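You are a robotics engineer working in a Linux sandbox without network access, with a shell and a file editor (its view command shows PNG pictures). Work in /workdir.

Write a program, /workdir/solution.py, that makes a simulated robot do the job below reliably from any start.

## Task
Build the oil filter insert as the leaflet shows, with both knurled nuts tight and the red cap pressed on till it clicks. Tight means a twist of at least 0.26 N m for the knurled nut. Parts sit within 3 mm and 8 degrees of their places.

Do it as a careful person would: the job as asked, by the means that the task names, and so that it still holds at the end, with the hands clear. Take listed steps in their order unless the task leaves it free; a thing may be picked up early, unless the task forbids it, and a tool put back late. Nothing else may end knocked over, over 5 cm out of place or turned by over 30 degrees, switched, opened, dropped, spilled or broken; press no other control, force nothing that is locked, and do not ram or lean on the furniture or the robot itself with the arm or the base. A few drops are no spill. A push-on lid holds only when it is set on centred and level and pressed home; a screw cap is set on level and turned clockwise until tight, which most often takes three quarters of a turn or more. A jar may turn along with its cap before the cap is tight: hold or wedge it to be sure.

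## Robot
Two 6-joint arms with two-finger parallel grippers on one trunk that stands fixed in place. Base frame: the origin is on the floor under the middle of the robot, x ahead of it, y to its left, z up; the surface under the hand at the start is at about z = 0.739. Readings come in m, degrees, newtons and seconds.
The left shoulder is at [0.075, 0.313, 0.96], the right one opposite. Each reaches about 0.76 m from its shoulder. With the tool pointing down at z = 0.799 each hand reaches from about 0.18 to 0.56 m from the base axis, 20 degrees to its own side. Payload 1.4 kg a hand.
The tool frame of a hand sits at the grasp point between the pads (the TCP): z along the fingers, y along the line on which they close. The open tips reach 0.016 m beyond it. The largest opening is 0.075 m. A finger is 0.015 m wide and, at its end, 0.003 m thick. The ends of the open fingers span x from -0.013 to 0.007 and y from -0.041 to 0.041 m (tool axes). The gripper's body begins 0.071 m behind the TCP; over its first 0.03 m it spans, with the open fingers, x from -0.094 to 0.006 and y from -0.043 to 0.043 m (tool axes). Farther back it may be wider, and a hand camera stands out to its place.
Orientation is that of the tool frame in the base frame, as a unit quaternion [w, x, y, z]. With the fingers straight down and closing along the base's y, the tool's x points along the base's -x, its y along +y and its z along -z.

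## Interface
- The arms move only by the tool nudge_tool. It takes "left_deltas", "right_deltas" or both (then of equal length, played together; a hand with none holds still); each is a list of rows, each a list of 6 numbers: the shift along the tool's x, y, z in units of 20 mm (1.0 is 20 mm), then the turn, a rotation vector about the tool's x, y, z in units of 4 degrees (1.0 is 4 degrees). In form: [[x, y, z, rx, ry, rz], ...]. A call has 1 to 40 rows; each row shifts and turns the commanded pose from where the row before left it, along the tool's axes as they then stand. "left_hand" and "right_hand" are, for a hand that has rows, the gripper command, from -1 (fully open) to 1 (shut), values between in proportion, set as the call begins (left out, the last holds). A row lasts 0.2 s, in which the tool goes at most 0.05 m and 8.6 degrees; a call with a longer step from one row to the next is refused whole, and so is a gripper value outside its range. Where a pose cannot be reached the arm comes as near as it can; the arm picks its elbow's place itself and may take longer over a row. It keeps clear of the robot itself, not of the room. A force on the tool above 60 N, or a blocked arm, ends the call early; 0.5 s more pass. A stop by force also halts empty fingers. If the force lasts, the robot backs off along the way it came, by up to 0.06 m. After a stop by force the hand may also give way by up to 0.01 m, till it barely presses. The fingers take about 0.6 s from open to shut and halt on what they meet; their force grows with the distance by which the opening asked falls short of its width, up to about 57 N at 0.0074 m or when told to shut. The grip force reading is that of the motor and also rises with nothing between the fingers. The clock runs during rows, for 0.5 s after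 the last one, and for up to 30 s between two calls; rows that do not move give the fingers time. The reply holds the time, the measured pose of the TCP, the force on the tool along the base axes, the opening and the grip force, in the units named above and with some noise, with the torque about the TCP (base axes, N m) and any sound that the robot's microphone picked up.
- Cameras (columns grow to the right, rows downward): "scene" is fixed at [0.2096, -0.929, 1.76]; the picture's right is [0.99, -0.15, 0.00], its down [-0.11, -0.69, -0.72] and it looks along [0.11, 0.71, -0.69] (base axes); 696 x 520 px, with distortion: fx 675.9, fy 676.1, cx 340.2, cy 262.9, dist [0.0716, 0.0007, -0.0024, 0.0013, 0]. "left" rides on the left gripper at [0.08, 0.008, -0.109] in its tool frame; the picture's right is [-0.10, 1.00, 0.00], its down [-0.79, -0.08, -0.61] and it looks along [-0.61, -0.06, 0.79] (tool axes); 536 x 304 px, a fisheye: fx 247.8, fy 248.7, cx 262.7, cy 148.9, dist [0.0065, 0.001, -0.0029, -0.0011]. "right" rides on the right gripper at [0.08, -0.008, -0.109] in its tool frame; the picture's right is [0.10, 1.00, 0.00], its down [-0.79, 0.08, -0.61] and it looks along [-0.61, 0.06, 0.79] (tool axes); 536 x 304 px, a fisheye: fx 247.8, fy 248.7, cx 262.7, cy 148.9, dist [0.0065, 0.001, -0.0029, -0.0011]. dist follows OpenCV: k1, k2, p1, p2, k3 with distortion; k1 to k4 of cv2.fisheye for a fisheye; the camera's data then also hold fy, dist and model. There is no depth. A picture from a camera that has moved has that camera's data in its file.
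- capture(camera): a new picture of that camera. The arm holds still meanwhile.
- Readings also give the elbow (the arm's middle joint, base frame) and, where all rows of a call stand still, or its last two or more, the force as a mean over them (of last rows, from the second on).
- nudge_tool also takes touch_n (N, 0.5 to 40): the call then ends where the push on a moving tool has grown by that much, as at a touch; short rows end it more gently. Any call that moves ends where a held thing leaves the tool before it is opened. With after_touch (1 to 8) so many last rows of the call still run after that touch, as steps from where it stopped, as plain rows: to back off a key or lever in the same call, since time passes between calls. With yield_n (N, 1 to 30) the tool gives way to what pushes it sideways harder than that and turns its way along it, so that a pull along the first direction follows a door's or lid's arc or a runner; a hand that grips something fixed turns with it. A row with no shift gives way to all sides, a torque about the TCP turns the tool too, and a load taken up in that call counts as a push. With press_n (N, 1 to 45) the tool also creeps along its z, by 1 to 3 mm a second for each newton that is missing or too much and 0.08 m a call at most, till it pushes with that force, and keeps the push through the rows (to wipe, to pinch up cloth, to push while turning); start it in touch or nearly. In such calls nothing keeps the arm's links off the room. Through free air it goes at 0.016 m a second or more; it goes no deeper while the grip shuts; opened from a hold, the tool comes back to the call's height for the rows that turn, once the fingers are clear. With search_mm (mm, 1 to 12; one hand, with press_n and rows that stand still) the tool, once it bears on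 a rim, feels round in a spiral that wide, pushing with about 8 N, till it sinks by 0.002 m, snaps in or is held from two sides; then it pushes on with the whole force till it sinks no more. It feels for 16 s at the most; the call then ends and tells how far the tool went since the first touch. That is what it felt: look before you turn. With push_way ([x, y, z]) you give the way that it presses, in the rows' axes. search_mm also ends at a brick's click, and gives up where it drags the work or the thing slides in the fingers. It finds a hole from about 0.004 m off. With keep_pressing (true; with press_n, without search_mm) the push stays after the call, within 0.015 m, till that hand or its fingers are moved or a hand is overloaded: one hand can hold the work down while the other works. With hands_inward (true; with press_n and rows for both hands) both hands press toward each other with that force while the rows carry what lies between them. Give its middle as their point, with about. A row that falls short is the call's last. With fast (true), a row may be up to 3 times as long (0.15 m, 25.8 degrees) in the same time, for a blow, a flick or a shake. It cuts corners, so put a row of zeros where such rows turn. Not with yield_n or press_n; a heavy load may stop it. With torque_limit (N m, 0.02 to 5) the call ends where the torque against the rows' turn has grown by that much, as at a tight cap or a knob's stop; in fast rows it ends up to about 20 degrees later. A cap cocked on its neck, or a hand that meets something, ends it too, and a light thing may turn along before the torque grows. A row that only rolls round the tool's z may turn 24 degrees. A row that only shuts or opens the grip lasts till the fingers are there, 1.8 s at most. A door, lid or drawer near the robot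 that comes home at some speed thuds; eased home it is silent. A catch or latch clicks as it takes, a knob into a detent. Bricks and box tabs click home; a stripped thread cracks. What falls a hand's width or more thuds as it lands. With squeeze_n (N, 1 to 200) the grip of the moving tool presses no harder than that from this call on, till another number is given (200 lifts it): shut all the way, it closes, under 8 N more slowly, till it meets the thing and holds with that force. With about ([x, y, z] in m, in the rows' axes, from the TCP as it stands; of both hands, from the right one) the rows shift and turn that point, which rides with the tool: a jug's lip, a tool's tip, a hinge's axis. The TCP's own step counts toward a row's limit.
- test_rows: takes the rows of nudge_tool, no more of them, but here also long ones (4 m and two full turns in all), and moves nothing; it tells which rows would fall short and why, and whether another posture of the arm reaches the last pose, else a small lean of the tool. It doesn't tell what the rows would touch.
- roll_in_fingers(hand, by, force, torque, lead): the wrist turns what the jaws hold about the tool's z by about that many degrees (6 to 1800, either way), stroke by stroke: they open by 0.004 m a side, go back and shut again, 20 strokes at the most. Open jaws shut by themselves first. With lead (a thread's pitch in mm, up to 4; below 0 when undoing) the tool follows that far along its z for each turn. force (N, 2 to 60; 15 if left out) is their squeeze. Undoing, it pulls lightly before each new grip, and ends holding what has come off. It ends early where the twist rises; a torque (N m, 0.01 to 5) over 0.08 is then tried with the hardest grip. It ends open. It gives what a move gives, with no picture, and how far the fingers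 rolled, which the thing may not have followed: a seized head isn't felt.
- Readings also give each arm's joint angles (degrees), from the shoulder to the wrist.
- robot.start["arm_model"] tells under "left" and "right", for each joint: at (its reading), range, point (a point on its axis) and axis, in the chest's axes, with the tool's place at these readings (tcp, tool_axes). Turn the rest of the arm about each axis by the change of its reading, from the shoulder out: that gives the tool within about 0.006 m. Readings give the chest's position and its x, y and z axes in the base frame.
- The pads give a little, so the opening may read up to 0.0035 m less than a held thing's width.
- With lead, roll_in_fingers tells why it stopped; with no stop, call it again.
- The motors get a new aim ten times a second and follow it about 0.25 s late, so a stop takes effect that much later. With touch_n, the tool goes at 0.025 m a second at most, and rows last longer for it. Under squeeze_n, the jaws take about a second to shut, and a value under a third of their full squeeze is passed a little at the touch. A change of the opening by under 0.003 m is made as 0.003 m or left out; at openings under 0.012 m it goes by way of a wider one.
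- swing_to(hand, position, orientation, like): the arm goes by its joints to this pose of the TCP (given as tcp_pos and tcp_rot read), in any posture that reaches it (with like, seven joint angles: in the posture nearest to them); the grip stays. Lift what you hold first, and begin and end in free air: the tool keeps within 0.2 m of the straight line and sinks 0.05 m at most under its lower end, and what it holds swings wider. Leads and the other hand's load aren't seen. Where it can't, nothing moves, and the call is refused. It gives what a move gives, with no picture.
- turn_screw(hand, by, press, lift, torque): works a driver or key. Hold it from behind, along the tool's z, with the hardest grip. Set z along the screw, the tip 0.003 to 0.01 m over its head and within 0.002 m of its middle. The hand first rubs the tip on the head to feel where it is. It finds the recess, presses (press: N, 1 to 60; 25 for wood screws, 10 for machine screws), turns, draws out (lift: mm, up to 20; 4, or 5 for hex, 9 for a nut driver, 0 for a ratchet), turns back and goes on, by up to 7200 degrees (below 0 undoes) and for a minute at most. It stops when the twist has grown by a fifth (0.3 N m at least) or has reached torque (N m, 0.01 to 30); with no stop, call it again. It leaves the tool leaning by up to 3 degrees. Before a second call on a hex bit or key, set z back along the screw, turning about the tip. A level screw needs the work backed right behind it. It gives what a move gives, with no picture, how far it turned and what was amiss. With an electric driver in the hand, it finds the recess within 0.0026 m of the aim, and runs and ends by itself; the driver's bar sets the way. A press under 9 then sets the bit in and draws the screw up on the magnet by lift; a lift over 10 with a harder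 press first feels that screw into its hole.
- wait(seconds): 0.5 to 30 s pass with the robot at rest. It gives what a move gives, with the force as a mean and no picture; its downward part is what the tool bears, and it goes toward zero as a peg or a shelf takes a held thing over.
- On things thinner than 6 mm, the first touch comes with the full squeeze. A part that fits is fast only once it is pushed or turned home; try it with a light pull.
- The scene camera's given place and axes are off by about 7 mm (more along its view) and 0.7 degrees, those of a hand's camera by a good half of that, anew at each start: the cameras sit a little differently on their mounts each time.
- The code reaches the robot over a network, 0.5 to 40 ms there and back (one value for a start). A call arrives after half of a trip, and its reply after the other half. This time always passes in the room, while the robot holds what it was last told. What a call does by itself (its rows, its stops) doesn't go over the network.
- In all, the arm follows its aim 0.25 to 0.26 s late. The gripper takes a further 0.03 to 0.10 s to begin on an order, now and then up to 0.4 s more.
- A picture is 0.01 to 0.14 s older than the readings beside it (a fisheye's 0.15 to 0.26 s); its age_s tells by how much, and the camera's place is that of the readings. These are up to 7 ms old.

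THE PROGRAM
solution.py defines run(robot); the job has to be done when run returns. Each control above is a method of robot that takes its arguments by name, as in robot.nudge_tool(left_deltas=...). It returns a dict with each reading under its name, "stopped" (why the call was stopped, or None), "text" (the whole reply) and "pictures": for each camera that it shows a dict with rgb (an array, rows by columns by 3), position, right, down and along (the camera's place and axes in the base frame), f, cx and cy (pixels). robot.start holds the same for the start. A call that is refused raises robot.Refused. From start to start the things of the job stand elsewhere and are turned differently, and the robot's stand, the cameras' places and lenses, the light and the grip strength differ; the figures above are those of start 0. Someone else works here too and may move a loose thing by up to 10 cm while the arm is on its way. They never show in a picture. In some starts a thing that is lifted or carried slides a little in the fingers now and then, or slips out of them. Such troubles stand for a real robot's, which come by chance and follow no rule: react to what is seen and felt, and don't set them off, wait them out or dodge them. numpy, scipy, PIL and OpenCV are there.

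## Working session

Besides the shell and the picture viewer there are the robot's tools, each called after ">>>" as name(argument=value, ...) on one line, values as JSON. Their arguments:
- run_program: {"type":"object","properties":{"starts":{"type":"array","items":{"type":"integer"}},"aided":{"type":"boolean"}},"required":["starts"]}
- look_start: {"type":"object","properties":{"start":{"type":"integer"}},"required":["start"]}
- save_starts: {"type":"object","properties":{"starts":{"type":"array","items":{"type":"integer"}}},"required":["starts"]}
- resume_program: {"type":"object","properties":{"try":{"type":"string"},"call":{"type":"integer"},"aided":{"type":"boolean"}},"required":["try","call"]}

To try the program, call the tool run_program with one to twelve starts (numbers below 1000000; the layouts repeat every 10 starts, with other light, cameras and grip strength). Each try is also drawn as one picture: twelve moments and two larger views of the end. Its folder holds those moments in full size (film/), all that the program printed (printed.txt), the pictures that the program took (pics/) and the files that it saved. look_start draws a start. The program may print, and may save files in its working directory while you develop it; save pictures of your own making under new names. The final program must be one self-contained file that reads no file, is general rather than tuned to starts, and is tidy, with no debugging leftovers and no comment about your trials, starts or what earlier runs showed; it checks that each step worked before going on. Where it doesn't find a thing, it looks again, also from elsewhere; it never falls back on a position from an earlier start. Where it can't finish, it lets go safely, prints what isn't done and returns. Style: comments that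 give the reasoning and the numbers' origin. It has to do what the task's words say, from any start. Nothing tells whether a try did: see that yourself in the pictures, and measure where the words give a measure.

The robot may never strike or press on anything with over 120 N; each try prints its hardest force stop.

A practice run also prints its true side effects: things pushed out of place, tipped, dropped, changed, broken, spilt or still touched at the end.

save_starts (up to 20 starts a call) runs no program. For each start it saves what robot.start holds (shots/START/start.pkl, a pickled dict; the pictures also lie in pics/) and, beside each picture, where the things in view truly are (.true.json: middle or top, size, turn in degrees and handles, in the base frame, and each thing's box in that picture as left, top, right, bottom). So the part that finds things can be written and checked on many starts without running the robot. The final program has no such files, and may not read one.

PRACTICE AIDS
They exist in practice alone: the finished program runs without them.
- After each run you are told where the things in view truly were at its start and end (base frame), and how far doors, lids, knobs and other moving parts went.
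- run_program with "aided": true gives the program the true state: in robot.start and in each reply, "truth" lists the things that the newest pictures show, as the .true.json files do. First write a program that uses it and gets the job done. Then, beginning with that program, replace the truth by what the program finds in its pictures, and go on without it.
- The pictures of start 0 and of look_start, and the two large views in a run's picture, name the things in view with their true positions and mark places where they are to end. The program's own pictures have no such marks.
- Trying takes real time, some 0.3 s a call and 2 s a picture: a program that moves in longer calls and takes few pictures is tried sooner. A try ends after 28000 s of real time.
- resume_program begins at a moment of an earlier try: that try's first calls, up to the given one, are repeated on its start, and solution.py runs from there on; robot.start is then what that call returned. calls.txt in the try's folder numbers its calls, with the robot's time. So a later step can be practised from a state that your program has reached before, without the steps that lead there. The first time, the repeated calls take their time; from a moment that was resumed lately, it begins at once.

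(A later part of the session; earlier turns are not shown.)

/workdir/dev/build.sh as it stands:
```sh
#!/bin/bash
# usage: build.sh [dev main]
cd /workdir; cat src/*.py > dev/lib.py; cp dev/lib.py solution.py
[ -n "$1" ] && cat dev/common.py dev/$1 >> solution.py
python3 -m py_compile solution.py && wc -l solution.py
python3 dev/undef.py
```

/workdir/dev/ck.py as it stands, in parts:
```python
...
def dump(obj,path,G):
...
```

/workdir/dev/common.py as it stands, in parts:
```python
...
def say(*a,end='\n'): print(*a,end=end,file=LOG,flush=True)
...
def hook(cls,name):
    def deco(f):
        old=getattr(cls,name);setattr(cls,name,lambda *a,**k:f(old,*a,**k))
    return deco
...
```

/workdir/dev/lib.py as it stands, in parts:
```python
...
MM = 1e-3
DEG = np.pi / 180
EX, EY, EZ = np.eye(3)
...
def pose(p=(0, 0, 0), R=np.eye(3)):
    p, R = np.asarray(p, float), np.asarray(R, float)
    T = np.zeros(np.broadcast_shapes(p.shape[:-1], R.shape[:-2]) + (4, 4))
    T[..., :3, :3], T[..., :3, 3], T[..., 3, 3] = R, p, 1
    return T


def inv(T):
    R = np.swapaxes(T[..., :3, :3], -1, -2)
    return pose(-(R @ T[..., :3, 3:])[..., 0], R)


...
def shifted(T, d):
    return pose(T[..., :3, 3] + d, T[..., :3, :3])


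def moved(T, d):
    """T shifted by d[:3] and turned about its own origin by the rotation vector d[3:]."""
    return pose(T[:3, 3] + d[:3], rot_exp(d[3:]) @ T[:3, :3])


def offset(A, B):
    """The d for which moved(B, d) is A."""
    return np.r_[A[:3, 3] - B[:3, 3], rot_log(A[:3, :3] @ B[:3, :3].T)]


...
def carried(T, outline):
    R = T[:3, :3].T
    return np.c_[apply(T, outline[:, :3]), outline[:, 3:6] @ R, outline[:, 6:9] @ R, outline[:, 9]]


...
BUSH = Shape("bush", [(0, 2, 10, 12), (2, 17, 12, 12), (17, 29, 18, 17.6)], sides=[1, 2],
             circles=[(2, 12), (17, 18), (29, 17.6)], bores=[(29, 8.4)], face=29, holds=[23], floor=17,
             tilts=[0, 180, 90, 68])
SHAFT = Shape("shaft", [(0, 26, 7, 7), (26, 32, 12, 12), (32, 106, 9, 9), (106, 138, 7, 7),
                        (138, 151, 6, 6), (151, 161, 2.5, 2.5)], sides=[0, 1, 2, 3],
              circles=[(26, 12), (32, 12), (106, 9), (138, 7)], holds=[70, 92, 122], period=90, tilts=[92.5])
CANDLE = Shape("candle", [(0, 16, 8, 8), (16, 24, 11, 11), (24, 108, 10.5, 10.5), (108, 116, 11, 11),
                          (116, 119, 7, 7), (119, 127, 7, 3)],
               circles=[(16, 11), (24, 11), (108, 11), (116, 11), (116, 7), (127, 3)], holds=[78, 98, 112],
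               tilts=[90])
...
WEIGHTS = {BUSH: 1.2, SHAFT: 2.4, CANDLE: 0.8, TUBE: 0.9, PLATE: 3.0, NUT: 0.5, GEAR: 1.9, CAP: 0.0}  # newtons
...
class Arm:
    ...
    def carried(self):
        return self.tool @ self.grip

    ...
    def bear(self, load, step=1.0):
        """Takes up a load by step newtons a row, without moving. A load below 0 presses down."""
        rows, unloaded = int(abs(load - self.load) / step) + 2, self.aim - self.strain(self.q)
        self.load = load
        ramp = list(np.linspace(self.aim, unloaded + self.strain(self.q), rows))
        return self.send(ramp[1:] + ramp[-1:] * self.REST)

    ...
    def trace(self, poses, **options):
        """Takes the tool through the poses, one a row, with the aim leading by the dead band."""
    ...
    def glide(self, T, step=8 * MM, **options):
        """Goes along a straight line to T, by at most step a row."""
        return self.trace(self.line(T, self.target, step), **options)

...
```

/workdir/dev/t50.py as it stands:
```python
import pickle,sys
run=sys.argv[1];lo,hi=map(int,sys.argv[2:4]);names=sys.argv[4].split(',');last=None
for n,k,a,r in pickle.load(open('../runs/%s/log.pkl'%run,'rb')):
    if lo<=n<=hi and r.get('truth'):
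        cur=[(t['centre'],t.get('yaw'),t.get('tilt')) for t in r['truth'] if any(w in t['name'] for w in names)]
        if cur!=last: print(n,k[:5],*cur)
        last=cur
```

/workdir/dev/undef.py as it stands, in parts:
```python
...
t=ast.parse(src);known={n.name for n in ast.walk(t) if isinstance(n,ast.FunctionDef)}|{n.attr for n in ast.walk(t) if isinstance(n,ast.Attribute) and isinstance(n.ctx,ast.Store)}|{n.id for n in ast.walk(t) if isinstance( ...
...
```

```bash
cd /workdir
cat > dev/main_e.py <<'E'
EXP=[]
def truth_of(arm): return [(t['name'],np.array(t['centre']),t['yaw'],t.get('tilt',0)) for t in arm.reply['truth'] if t['name'] in('bronze bush','drive shaft','filter candle')]
def block(b,arm,goal,tag,n,level,side,tilt,load=None):
    w=WEIGHTS[arm.held.shape];mouth=pose(arm.held.shape.sections[0,1]*.6*EZ);say('\n',arm.robot.n,tag,end=' ')
    arm.glide(shifted(goal,level*MM*EZ)@inv(arm.grip),1.5*MM)
    if load is not None: arm.bear(load)
    for k in range(n):
        a,c=b.rng.uniform(0,6.28,2)
        T=moved(goal@mouth,np.r_[side*MM*np.cos(a),side*MM*np.sin(a),level*MM,tilt*DEG*np.cos(c),tilt*DEG*np.sin(c),0])@inv(mouth)
        EXP.append((arm.robot.n+1,tag))
        if side or tilt: arm.trace([moved(arm.target,offset(T@inv(arm.grip),arm.target)*f) for f in(.33,.67,1)])
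        else: arm.bear(load-4*(k%2==0),2)
        say('%.1f'%(arm.width*1e3),end=' ')
    arm.glide(shifted(goal,level*MM*EZ)@inv(arm.grip))
    if load is not None: arm.bear(w)
@hook(Job,'settle')
def _(old,b,arm,goal):
    s=arm.held.shape;g=pose(arm.carried[:3,3],goal[:3,:3])
    try:
        if s is BUSH:
            block(b,arm,g,'bush hover t3',10,4,3,3);block(b,arm,g,'bush seat t1',10,-1,3,1,-1);block(b,arm,g,'bush seat t3',10,-1,3,3,-1)
        if s is CANDLE:
            for t in(2,4): block(b,arm,g,'cand hover t%d'%t,10,4,2,t)
            for t in(2,4): block(b,arm,g,'cand seat t%d'%t,10,-1,2,t,-.5)
        if s is SHAFT:
            block(b,arm,g,'shaft hover t.5',14,5,3,.5)
            block(b,arm,g,'shaft seat press',14,-1,0,0,0)
            block(b,arm,g,'shaft hover t2',14,5,3,2)
            block(b,arm,g,'shaft seat t0',14,-1,3,.01,0)
            block(b,arm,g,'shaft seat t1',14,-1,1,1,0)
            block(b,arm,g,'shaft hover t4',14,5,3,4)
            block(b,arm,g,'shaft seat t3',14,-1,3,3,0)
            raise KeyboardInterrupt
    except Trouble as e: say(e);raise KeyboardInterrupt
    finally: pickle.dump(EXP,open('exp.pkl','wb'))
    old(b,arm,goal)
@hook(Job,'get_ready')
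def _(old,b): old(b);b.seats=[b.seats[k] for k in(0,2,1)]
E
dev/build.sh main_e.py; cat dev/fake.py | head -40
```

```text
1931 solution.py
ATTR? fit any 1447
"""kinematic stand-in for the robot: no pictures of use, only for crash testing planners"""
```

```bash
cd /workdir && ls && wc -l src/* && cat dev/main_e.py
```

```text
__pycache__
dev
pics
runs
shots
solution.py
src
start0
tmp
  185 src/a_basics.py
  276 src/b_vision.py
  181 src/c_parts.py
   49 src/d_hand.py
  114 src/e_model.py
  202 src/f_arm.py
  118 src/g_space.py
  283 src/h_bench.py
   79 src/i_plan.py
  194 src/j_job.py
  166 src/k_job.py
 1847 total
EXP=[]
def truth_of(arm): return [(t['name'],np.array(t['centre']),t['yaw'],t.get('tilt',0)) for t in arm.reply['truth'] if t['name'] in('bronze bush','drive shaft','filter candle')]
def block(b,arm,goal,tag,n,level,side,tilt,load=None):
    w=WEIGHTS[arm.held.shape];mouth=pose(arm.held.shape.sections[0,1]*.6*EZ);say('\n',arm.robot.n,tag,end=' ')
    arm.glide(shifted(goal,level*MM*EZ)@inv(arm.grip),1.5*MM)
    if load is not None: arm.bear(load)
    for k in range(n):
        a,c=b.rng.uniform(0,6.28,2)
        T=moved(goal@mouth,np.r_[side*MM*np.cos(a),side*MM*np.sin(a),level*MM,tilt*DEG*np.cos(c),tilt*DEG*np.sin(c),0])@inv(mouth)
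        EXP.append((arm.robot.n+1,tag))
        if side or tilt: arm.trace([moved(arm.target,offset(T@inv(arm.grip),arm.target)*f) for f in(.33,.67,1)])
        else: arm.bear(load-4*(k%2==0),2)
        say('%.1f'%(arm.width*1e3),end=' ')
    arm.glide(shifted(goal,level*MM*EZ)@inv(arm.grip))
    if load is not None: arm.bear(w)
@hook(Job,'settle')
def _(old,b,arm,goal):
    s=arm.held.shape;g=pose(arm.carried[:3,3],goal[:3,:3])
    try:
        if s is BUSH:
            block(b,arm,g,'bush hover t3',10,4,3,3);block(b,arm,g,'bush seat t1',10,-1,3,1,-1);block(b,arm,g,'bush seat t3',10,-1,3,3,-1)
        if s is CANDLE:
            for t in(2,4): block(b,arm,g,'cand hover t%d'%t,10,4,2,t)
            for t in(2,4): block(b,arm,g,'cand seat t%d'%t,10,-1,2,t,-.5)
        if s is SHAFT:
            block(b,arm,g,'shaft hover t.5',14,5,3,.5)
            block(b,arm,g,'shaft seat press',14,-1,0,0,0)
            block(b,arm,g,'shaft hover t2',14,5,3,2)
            block(b,arm,g,'shaft seat t0',14,-1,3,.01,0)
            block(b,arm,g,'shaft seat t1',14,-1,1,1,0)
            block(b,arm,g,'shaft hover t4',14,5,3,4)
            block(b,arm,g,'shaft seat t3',14,-1,3,3,0)
            raise KeyboardInterrupt
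    except Trouble as e: say(e);raise KeyboardInterrupt
    finally: pickle.dump(EXP,open('exp.pkl','wb'))
    old(b,arm,goal)
@hook(Job,'get_ready')
def _(old,b): old(b);b.seats=[b.seats[k] for k in(0,2,1)]
```

```bash
cd /workdir && cat src/j_job.py src/k_job.py
```

```text
# ---------------------------------------------------------------- moving parts

class Handling(Bench):
    """Takes a part from where it is and sets it in a place."""

    def plan(self, things, seat):
        """The first move of the best way to get one of the things into the seat: arm, thing, grasp
        index and place. Where no grasp suits both ends, it is set down and taken anew in between."""
        def rate(thing, gap):
            return [rate_grasps(Space(arm, self.posts(arm, [thing])), thing, gap) for arm in self.arms]

        def best_move(taking):
            moves = []
            for place, (onward, leaving) in goals.items():
                for arm, *costs in zip(self.arms, taking, leaving):
                    cost, index = best_grasp(seat.shape, *costs)
                    moves.append((cost + onward, arm, index, place))
            return min(moves, key=lambda move: move[0])

        starts, goals, stops = {thing: rate(thing, WIDE) for thing in things}, {seat: (0, rate(seat, NARROW))}, None
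        for _ in range(3):
            thing = min(starts, key=lambda thing: best_move(starts[thing])[0])
            cost, arm, index, place = best_move(starts[thing])
            if cost < np.inf:
                return arm, thing, index, place
            stops = stops or {stop: rate(stop, WIDE) for stop in self.stopovers(seat.shape)}
            goals = {stop: (best_move(costs)[0], costs) for stop, costs in stops.items()}
        raise Trouble(f"no hand can bring a {seat.shape.name} to its place")

    def stopovers(self, shape):
        """Free places for a part: empty slots, and every way of resting on the roomiest spots."""
        spots = grid(np.arange(-0.22, 0, 0.01), np.arange(-0.39, 0.39, 0.01), [0.0]).reshape(-1, 3, 26, 3)
        posts, places = np.vstack([t.shape.posts(t.T) for t in self.standing()]), []
        for third in spots.swapaxes(0, 1).reshape(3, -1, 1, 3):
            spot = third[post_gaps(third, np.array([60 * MM]), posts).min(1).argmax(), 0]
            places += [Thing(shape, upright(spot, yaw) @ rest) for rest in shape.rests
                       for yaw in np.arange(0, 360, 45 if abs(rest[2, 2]) < 0.9 or shape.period else 360) * DEG]
        return ([slot for slot in self.slots if slot.shape is shape and slot not in self.things]
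                + [place for place in places if self.elbow_room(place) > 12 * MM])

    def confirm(self, arm, thing, reach):
        """Where a new picture shows the thing, which has to be within reach of where it was noted."""
        fit = self.locate(thing, [arm.look()], level_shifts(reach), [1.2 * MM, 1.2 * MM, 0.5 * MM])
        note('seen', offset(fit.T, thing.T), int(fit.support * 100))
        if fit.support < SEEN:
            raise Trouble(f"the {thing.shape.name} is not where it should be")
        return fit.T

    def take(self, arm, thing, index):
        shape = thing.shape
        grasp, width = grasp_poses(shape)[index], shape.width_at(shape.holds[index[0]])
        self.stand_aside(self.other(arm))
        self.go_near(arm, thing.T @ grasp, width + 2 * WIDE)
        thing.T = self.confirm(arm, thing, 8 * MM)
        arm.approach(thing.T @ grasp, (14, 5))
        note('at', offset(arm.tool, thing.T @ grasp))
        if norm(offset(arm.tool, thing.T @ grasp)[:3]) > 4.5 * MM:
            raise Trouble(f"something keeps the hand from the {shape.name}")
        arm.rest(6, opening=0)
        if abs(arm.width + 1.2 * MM - width) > 3 * MM:  # the pads give by about 1.2 mm
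            raise Trouble(f"the fingers missed the {shape.name}")
        arm.held, arm.grip = thing, inv(arm.tool) @ thing.T
        arm.grip[1, 3] -= point(arm.grip, grasp[2, 3] * EZ)[1]  # the fingers centre what they hold
        arm.bear(WEIGHTS[shape])
        self.lift(arm, thing.place[2] + thing.depth + FREE)

    def go_near(self, arm, T, opening):
        self.go(arm, arm.model.joints(way_out(self.space(arm), T, opening))[0], opening)

    def lift(self, arm, level):
        """Raises the held thing straight up to a level, which a picture has to confirm."""
        for _ in range(4):
            arm.glide(shifted(arm.target, (level + 3 * MM - arm.carried[2, 3]) * EZ), 4 * MM)
            self.check_grip(arm)
            if arm.carried[2, 3] > level - 3 * MM:
                return
        raise Trouble(f"the {arm.held.shape.name} does not come free")

    def check_grip(self, arm):
        """Sees how the held thing sits in the fingers. It may have slid, and swung between the pads."""
        view = arm.look()
        based = self.sight_base(arm, view)
        shape, columns = arm.held.shape, self.columns([arm.held])
        pivot = pose(inv(arm.grip)[:3, 3])
        outline = lambda view, T: shape.outline(view, T @ inv(pivot), columns)
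        prior = belief([MM, 0.7 * MM, MM], np.array([0.7, 1.2, 0.7]) * DEG, arm.tool[:3, :3])
        expected = arm.carried @ pivot
        fit = Fit([view], outline, expected, prior)
        for swings in ([0], np.arange(-15, 16, 1.5)):
            slide, swing = grid(np.arange(-40, 12, 0.7) * MM, swings).T
            poses = pose(expected[:3, 3] + np.outer(slide, expected[:3, 2]),
                         arm.tool[:3, :3] @ turn(1, swing * DEG) @ arm.grip[:3, :3])
            other = Fit([view], outline, best_pose([view], outline, expected, poses)[0], prior)
            fit = other if other.support > fit.support + 0.05 else fit
        before = arm.grip
        note('grip', offset(inv(arm.tool) @ fit.T @ inv(pivot), before), int(fit.support * 100), 'B' * based)
        if fit.support < SEEN:
            raise Trouble(f"the {shape.name} does not sit right in the fingers")
        arm.grip = inv(arm.tool) @ fit.T @ inv(pivot)

    def put(self, arm, place):
        """Sets the held thing in its place, lets it go, and sees that it stays there."""
        for trial in trials(place.shape):
            goal = self.bring(arm, moved(place.T, trial), place.depth)
            self.check_grip(arm)
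            if self.lower(arm, goal, place):
                break
            arm.glide(shifted(goal, (place.depth + FREE) * EZ) @ inv(arm.grip), 4 * MM)
        else:
            raise Trouble(f"the {place.shape.name} does not go in")
        self.settle(arm, goal)
        self.things.remove(arm.held)
        self.things.append(place)
        place.T, arm.held = pose(place.place, goal[:3, :3]), None
        self.withdraw(arm)
        self.confirm(arm, place, 2 * MM)

    def bring(self, arm, T, depth):
        """Carries the held thing to above T, or a like pose that suits the hand better; returns that."""
        shape = arm.held.shape
        goals = T @ pose(R=turn(2, np.arange(0, 2 * np.pi - 1e-6, shape.period or 5 * DEG)))
        tools = goals @ inv(arm.grip)
        space = Space(arm, self.posts(arm), loaded=False)
        cost = rate_poses(space, tools, depth + FREE, arm.width + 2 * NARROW, 3 * MM)
        if cost.min() == np.inf:
            raise Trouble(f"the {shape.name} is held so that it cannot be set in")
        # It arrives as high as the arm reaches, in case it has slid on the way.
        q, room = arm.model.joints(shifted(tools[cost.argmin()], np.outer(depth + FREE + np.arange(0, 25, 4) * MM, EZ)))
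        self.go(arm, q[room >= min(room[0], 2 * DEG)][-1])
        return goals[cost.argmin()]

    def lower(self, arm, goal, place):
        """Lets the held thing down to goal, a few millimetres at a time, and tells if it got there."""
        above = lambda height: shifted(goal, height * EZ) @ inv(arm.grip)
        level = lambda: arm.carried[2, 3] - goal[2, 3]
        arm.approach(above(place.mouth + 2.5 * MM), ((place.depth - place.mouth) / MM + 6, 4, 2), EZ)
        note('hover', offset(arm.carried, goal))
        weight, push = arm.load, 0
        while level() > 1.5 * MM:
            aimed = max(level() - max(7 * MM, (place.mouth - level()) / 3), -3 * MM)
            arm.trace([above(z) for z in np.linspace(level() - MM, aimed, 6)])
            if level() > max(aimed + 4 * MM, 1.5 * MM):
                # A light push helps it over a chamfer or past friction, but not past a flat rim.
                caught, push = level(), push + 2
                note('caught', offset(arm.carried, goal))
                arm.glide(above(caught - MM))
                arm.bear(weight - push)
                arm.load = weight
                arm.glide(above(level() - MM), 3 * MM)
                if level() < caught - 1.5 * MM:
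                    push = 0
                elif push > 4 or caught > place.mouth - 2.5 * MM:
                    break
        note('end', offset(arm.carried, goal))
        return level() < 4 * MM  # no seat has a ledge that low, and heights are only known to 2 mm

    def settle(self, arm, goal):
        """Hands the weight over to the seat, or the soft wrist would spring up, and sets the thing
        straight: a tall one that is let go a degree off plumb rocks and may jump out."""
        aim = pose(arm.carried[:3, 3] - MM * EZ, goal[:3, :3])
        arm.glide(aim @ inv(arm.grip))
        arm.bear(0)
        for _ in range(5):
            askew = np.cross(arm.carried[:3, 2], goal[:3, 2])
            say(' askew %.2f' % (norm(askew) / DEG), end='')
            if norm(askew) * arm.held.shape.height < 0.6 * MM:
                break
            aim = moved(aim, np.r_[0, 0, 0, 0.7 * askew])
            arm.glide(aim @ inv(arm.grip))

    def withdraw(self, arm):
        """Opens the fingers, if they are shut, and takes the hand a little way off."""
        if arm.opening == 0:
            arm.bear(0, 3) if arm.load else None
            arm.rest(4, opening=min(arm.width + 2 * NARROW + 2 * MM, OPEN))
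        arm.glide(way_out(self.space(arm), arm.tool, arm.opening))

    def free_hands(self):
        """Puts back what a hand holds, and takes both hands off the work."""
        for arm in self.arms:
            if arm.held:
                self.put(arm, arm.held)
            elif self.space(arm).clearance(arm.q, arm.width) < 8 * MM:
                self.withdraw(arm)


def trials(shape):
    """Shifts and turns with which to try a seat: a sunflower spiral out to 4 mm, and for the gear
    all the turns that the free shaft may have taken, in steps within the square's play of 7 degrees."""
    shifts = [turn(2, 2.4 * k)[:, 0] * np.sqrt(k) * MM for k in range(16)]
    yaws = [0, 10, -10, 20, -20, 0, 30, -30, 40, -40] if shape is GEAR else [0]
    return [np.r_[shift, 0, 0, yaw * DEG] for shift in shifts for yaw in yaws][:40]


# ---------------------------------------------------------------- the job

class Job(Handling):
    ATTEMPTS = 8  # at one seat, before giving up
    THREAD = 7.5 * MM  # a nut goes down by six turns of 1.25 mm
    # A free nut reads 0.05 N m, and readings scatter by 0.1: FIRM is safely past the 0.26 asked
    # for. Pads that slip before that, grip after grip, have to reach ENOUGH.
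    FIRM, ENOUGH = 0.44, 0.33

    def __init__(self, robot):
        super().__init__(robot)
        self.fast = []  # nuts that are tight, and the cap once it has clicked

    def to_do(self):
        return [seat for seat in self.seats
                if seat not in self.things or seat.shape in (NUT, CAP) and seat not in self.fast]

    def build(self):
        self.get_ready()
        self.look_around()
        attempts, in_doubt = collections.Counter(), False
        while self.to_do() or in_doubt:
            seat = (self.to_do() or self.seats[-1:])[0]
            # The plate covers all that went before, so that is looked over first.
            in_doubt |= seat.shape is PLATE and not attempts[seat]
            attempts[seat] += 1
            if attempts[seat] > 2 * self.ATTEMPTS:
                raise Trouble(f"too many attempts at the {seat.shape.name}")
            try:
                if in_doubt:
                    self.free_hands()
                    self.look_around(seat.shape)
                    in_doubt = False
                else:
                    self.work_on(seat)
            except Trouble as trouble:
                print(f"Looking again, since {trouble}.")
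                say(' TROUBLE', self.arms[0].robot.n, trouble)
                in_doubt = True

    def work_on(self, seat):
        if seat in self.things:
            (self.tighten if seat.shape is NUT else self.click_on)(seat)
            self.fast.append(seat)
            return
        loose = [thing for thing in self.things if thing.shape is seat.shape and thing not in self.seats]
        if not loose:
            raise Trouble(f"no loose {seat.shape.name} is to be seen")
        in_the_way = [thing for thing in loose if norm(thing.middle[:2]) < BASE.radius]
        arm, thing, index, place = self.plan(in_the_way or loose, seat)
        say(arm.robot.n, seat.shape.name[:5], arm.name[0], '%.0f/%.0f' % (LEANS[index[1]] / DEG, seat.shape.holds[index[0]] * 1e3), '' if place is seat else 'STOPOVER', end='')
        self.take(arm, thing, index)
        self.put(arm, place)

    def strokes(self, nut):
        """The arm that turns the nut best, its grasp, and the headings at which a stroke starts and ends."""
        order, options = np.argsort(-wrap(SPINS)), []
        for arm in self.arms:
            cost = rate_grasps(Space(arm, self.posts(arm)), nut, NARROW + MM)[0]
            for lean, grasp, row in zip(LEANS, grasp_poses(NUT)[0, :, 0], cost):
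                for fits, run in itertools.groupby(order, lambda k: row[k] < 0.7):
                    run = wrap(SPINS[list(run)])
                    half = min(np.ptp(run) / 2, 66 * DEG)
                    if fits and half > 10 * DEG:
                        options.append((half - 0.6 * abs(lean), arm, grasp, run.mean() + half, run.mean() - half))
        if not options:
            raise Trouble("no hand can turn the nut")
        return max(options, key=lambda option: option[0])[1:]

    def tighten(self, seat):
        """Runs a nut down, stroke by stroke: the leaning hand swings round the rod."""
        nut = Thing(NUT, upright(seat.place - 0.7 * self.THREAD * EZ))
        arm, grasp, first, last = self.strokes(nut)
        at = lambda heading: upright(nut.place, heading) @ grasp
        arc = lambda a, b, step: at(np.linspace(a, b, int(abs(a - b) / step) + 2)[1:])
        heading = lambda T: yaw_of(T @ inv(grasp))
        opening = 2 * (NUT.radius + NARROW + MM)
        self.stand_aside(self.other(arm))
        self.go_near(arm, at(first), opening)
        arm.approach(at(first), (14, 5))
        say(arm.robot.n, 'stroke', arm.name, round(180 - lean_of(grasp) / DEG), round(first / DEG), round(last / DEG), end='')
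        turns, peaks = 0, [0]
        while turns < 8 and max(peaks) < self.FIRM and sum(peak > 0.2 for peak in peaks) < 8:
            arm.rest(4, opening=0)
            if abs(arm.width - 2 * NUT.radius) > 4 * MM:
                raise Trouble("the fingers missed the nut")
            # Joint friction alone can pass 0.2 N m, so that limit is kept for the last turn.
            step, limit = (3 * DEG, 0.2) if turns > 5.5 or max(peaks) > 0.2 else (6 * DEG, 0.4)
            stopped = arm.trace(arc(first, last, step), torque_limit=limit)
            reached = heading(arm.tool)
            turns += max(first - reached, 10 * DEG) / (2 * np.pi)
            if stopped:
                say('\n  turns %.2f' % turns, arm.robot.n, end='')
                peaks.append(self.twist(arm, at(reached - np.arange(2, 17, 2) * DEG)))
            arm.rest(3, opening=opening)
            arm.trace(arc(heading(arm.target), first, 6 * DEG))
            arm.droop = (arm.droop + arm.meant - arm.q) / 2
        self.withdraw(arm)
        if max(peaks) < self.ENOUGH:
            raise Trouble("the nut does not get tight")
        seat.T = shifted(seat.T, -self.THREAD * EZ)

    def twist(self, arm, poses):
        """Turns on through the poses till the twist is firm; returns the most that two readings in a row gave."""
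        readings, most = [0], 0
        for T in poses:
            arm.trace([T])
            readings.append(arm.reply[arm.name + "_ft_torque"][2])
            say(' %.2f' % readings[-1], NUTYAW(arm), end='')
            most = max(most, np.mean(readings[-2:]))
            if most > self.FIRM or readings[-1] > 0.6 or (len(readings) > 4 and most < 0.15):
                break
        arm.glide(arm.tool)
        return most

    def click_on(self, cap):
        """Presses the cap down with the shut fingertips, harder and harder till it clicks."""
        leans = np.arange(5, 61, 5)[:, None] * DEG
        tools = pose(cap.place + CAP.height * EZ, attitude(SPINS, leans)) @ pose(-FINGERTIP)
        options = []
        for arm in self.arms:
            cost = rate_poses(Space(arm, self.posts(arm, [cap])), tools, 12 * MM, 0)
            # The soft wrist bears most when it stands over the fingertips.
            wrist = arm.model.links(arm.model.joints(tools)[0])[1][..., 3, :2]
            cost += 8 * norm(wrist - cap.place[:2], axis=-1)
            options.append((cost.min(), arm, tools[np.unravel_index(cost.argmin(), cost.shape)]))
        cost, arm, touch = min(options, key=lambda option: option[0])
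        if cost == np.inf:
            raise Trouble("no hand can press the cap")
        say(arm.robot.n, 'press', arm.name, round(180 - lean_of(touch) / DEG), end='')
        self.stand_aside(self.other(arm))
        self.go_near(arm, touch, 30 * MM)
        touch = shifted(touch, (self.confirm(arm, cap, 2 * MM)[:3, 3] - cap.place) / 2)
        arm.rest(4, opening=0)
        arm.approach(shifted(touch, 2 * MM * EZ), (8, 4), EZ)
        arm.glide(shifted(touch, -MM * EZ), MM)
        arm.heard = ""
        for force in range(3, 40, 2):
            arm.bear(-force)
            # The links bend by a tenth as much as the joints give, which the readings do not show.
            astray = point(arm.model.tool(arm.q - 0.1 * arm.strain(arm.q)), FINGERTIP) - point(touch, FINGERTIP)
            note(str(force), np.r_[astray, 0, 0, 0], arm.heard, TIP(arm, force))
            if "snap" in arm.heard and force > PRESS or norm(astray[:2]) > 4.5 * MM:
                break
        arm.bear(0, 3)
        arm.glide(shifted(touch, 10 * MM * EZ), 3 * MM)
        if "snap" not in arm.heard:
            raise Trouble("the cap did not click")


def run(robot):
    job = Job(robot)
    try:
        job.build()
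    except Trouble as trouble:
        print(f"Giving up: {trouble}.")
    try:
        job.free_hands()
        for arm in job.arms:
            job.stand_aside(arm)
    except Trouble as trouble:
        print(f"The hands are not clear: {trouble}.")
    left = [seat.shape.name + (" (set on, but not fast)" if seat in job.things else "") for seat in job.to_do()]
    print("Not done: " + ", ".join(left) + "." if left else "The oil filter insert is built.")
```

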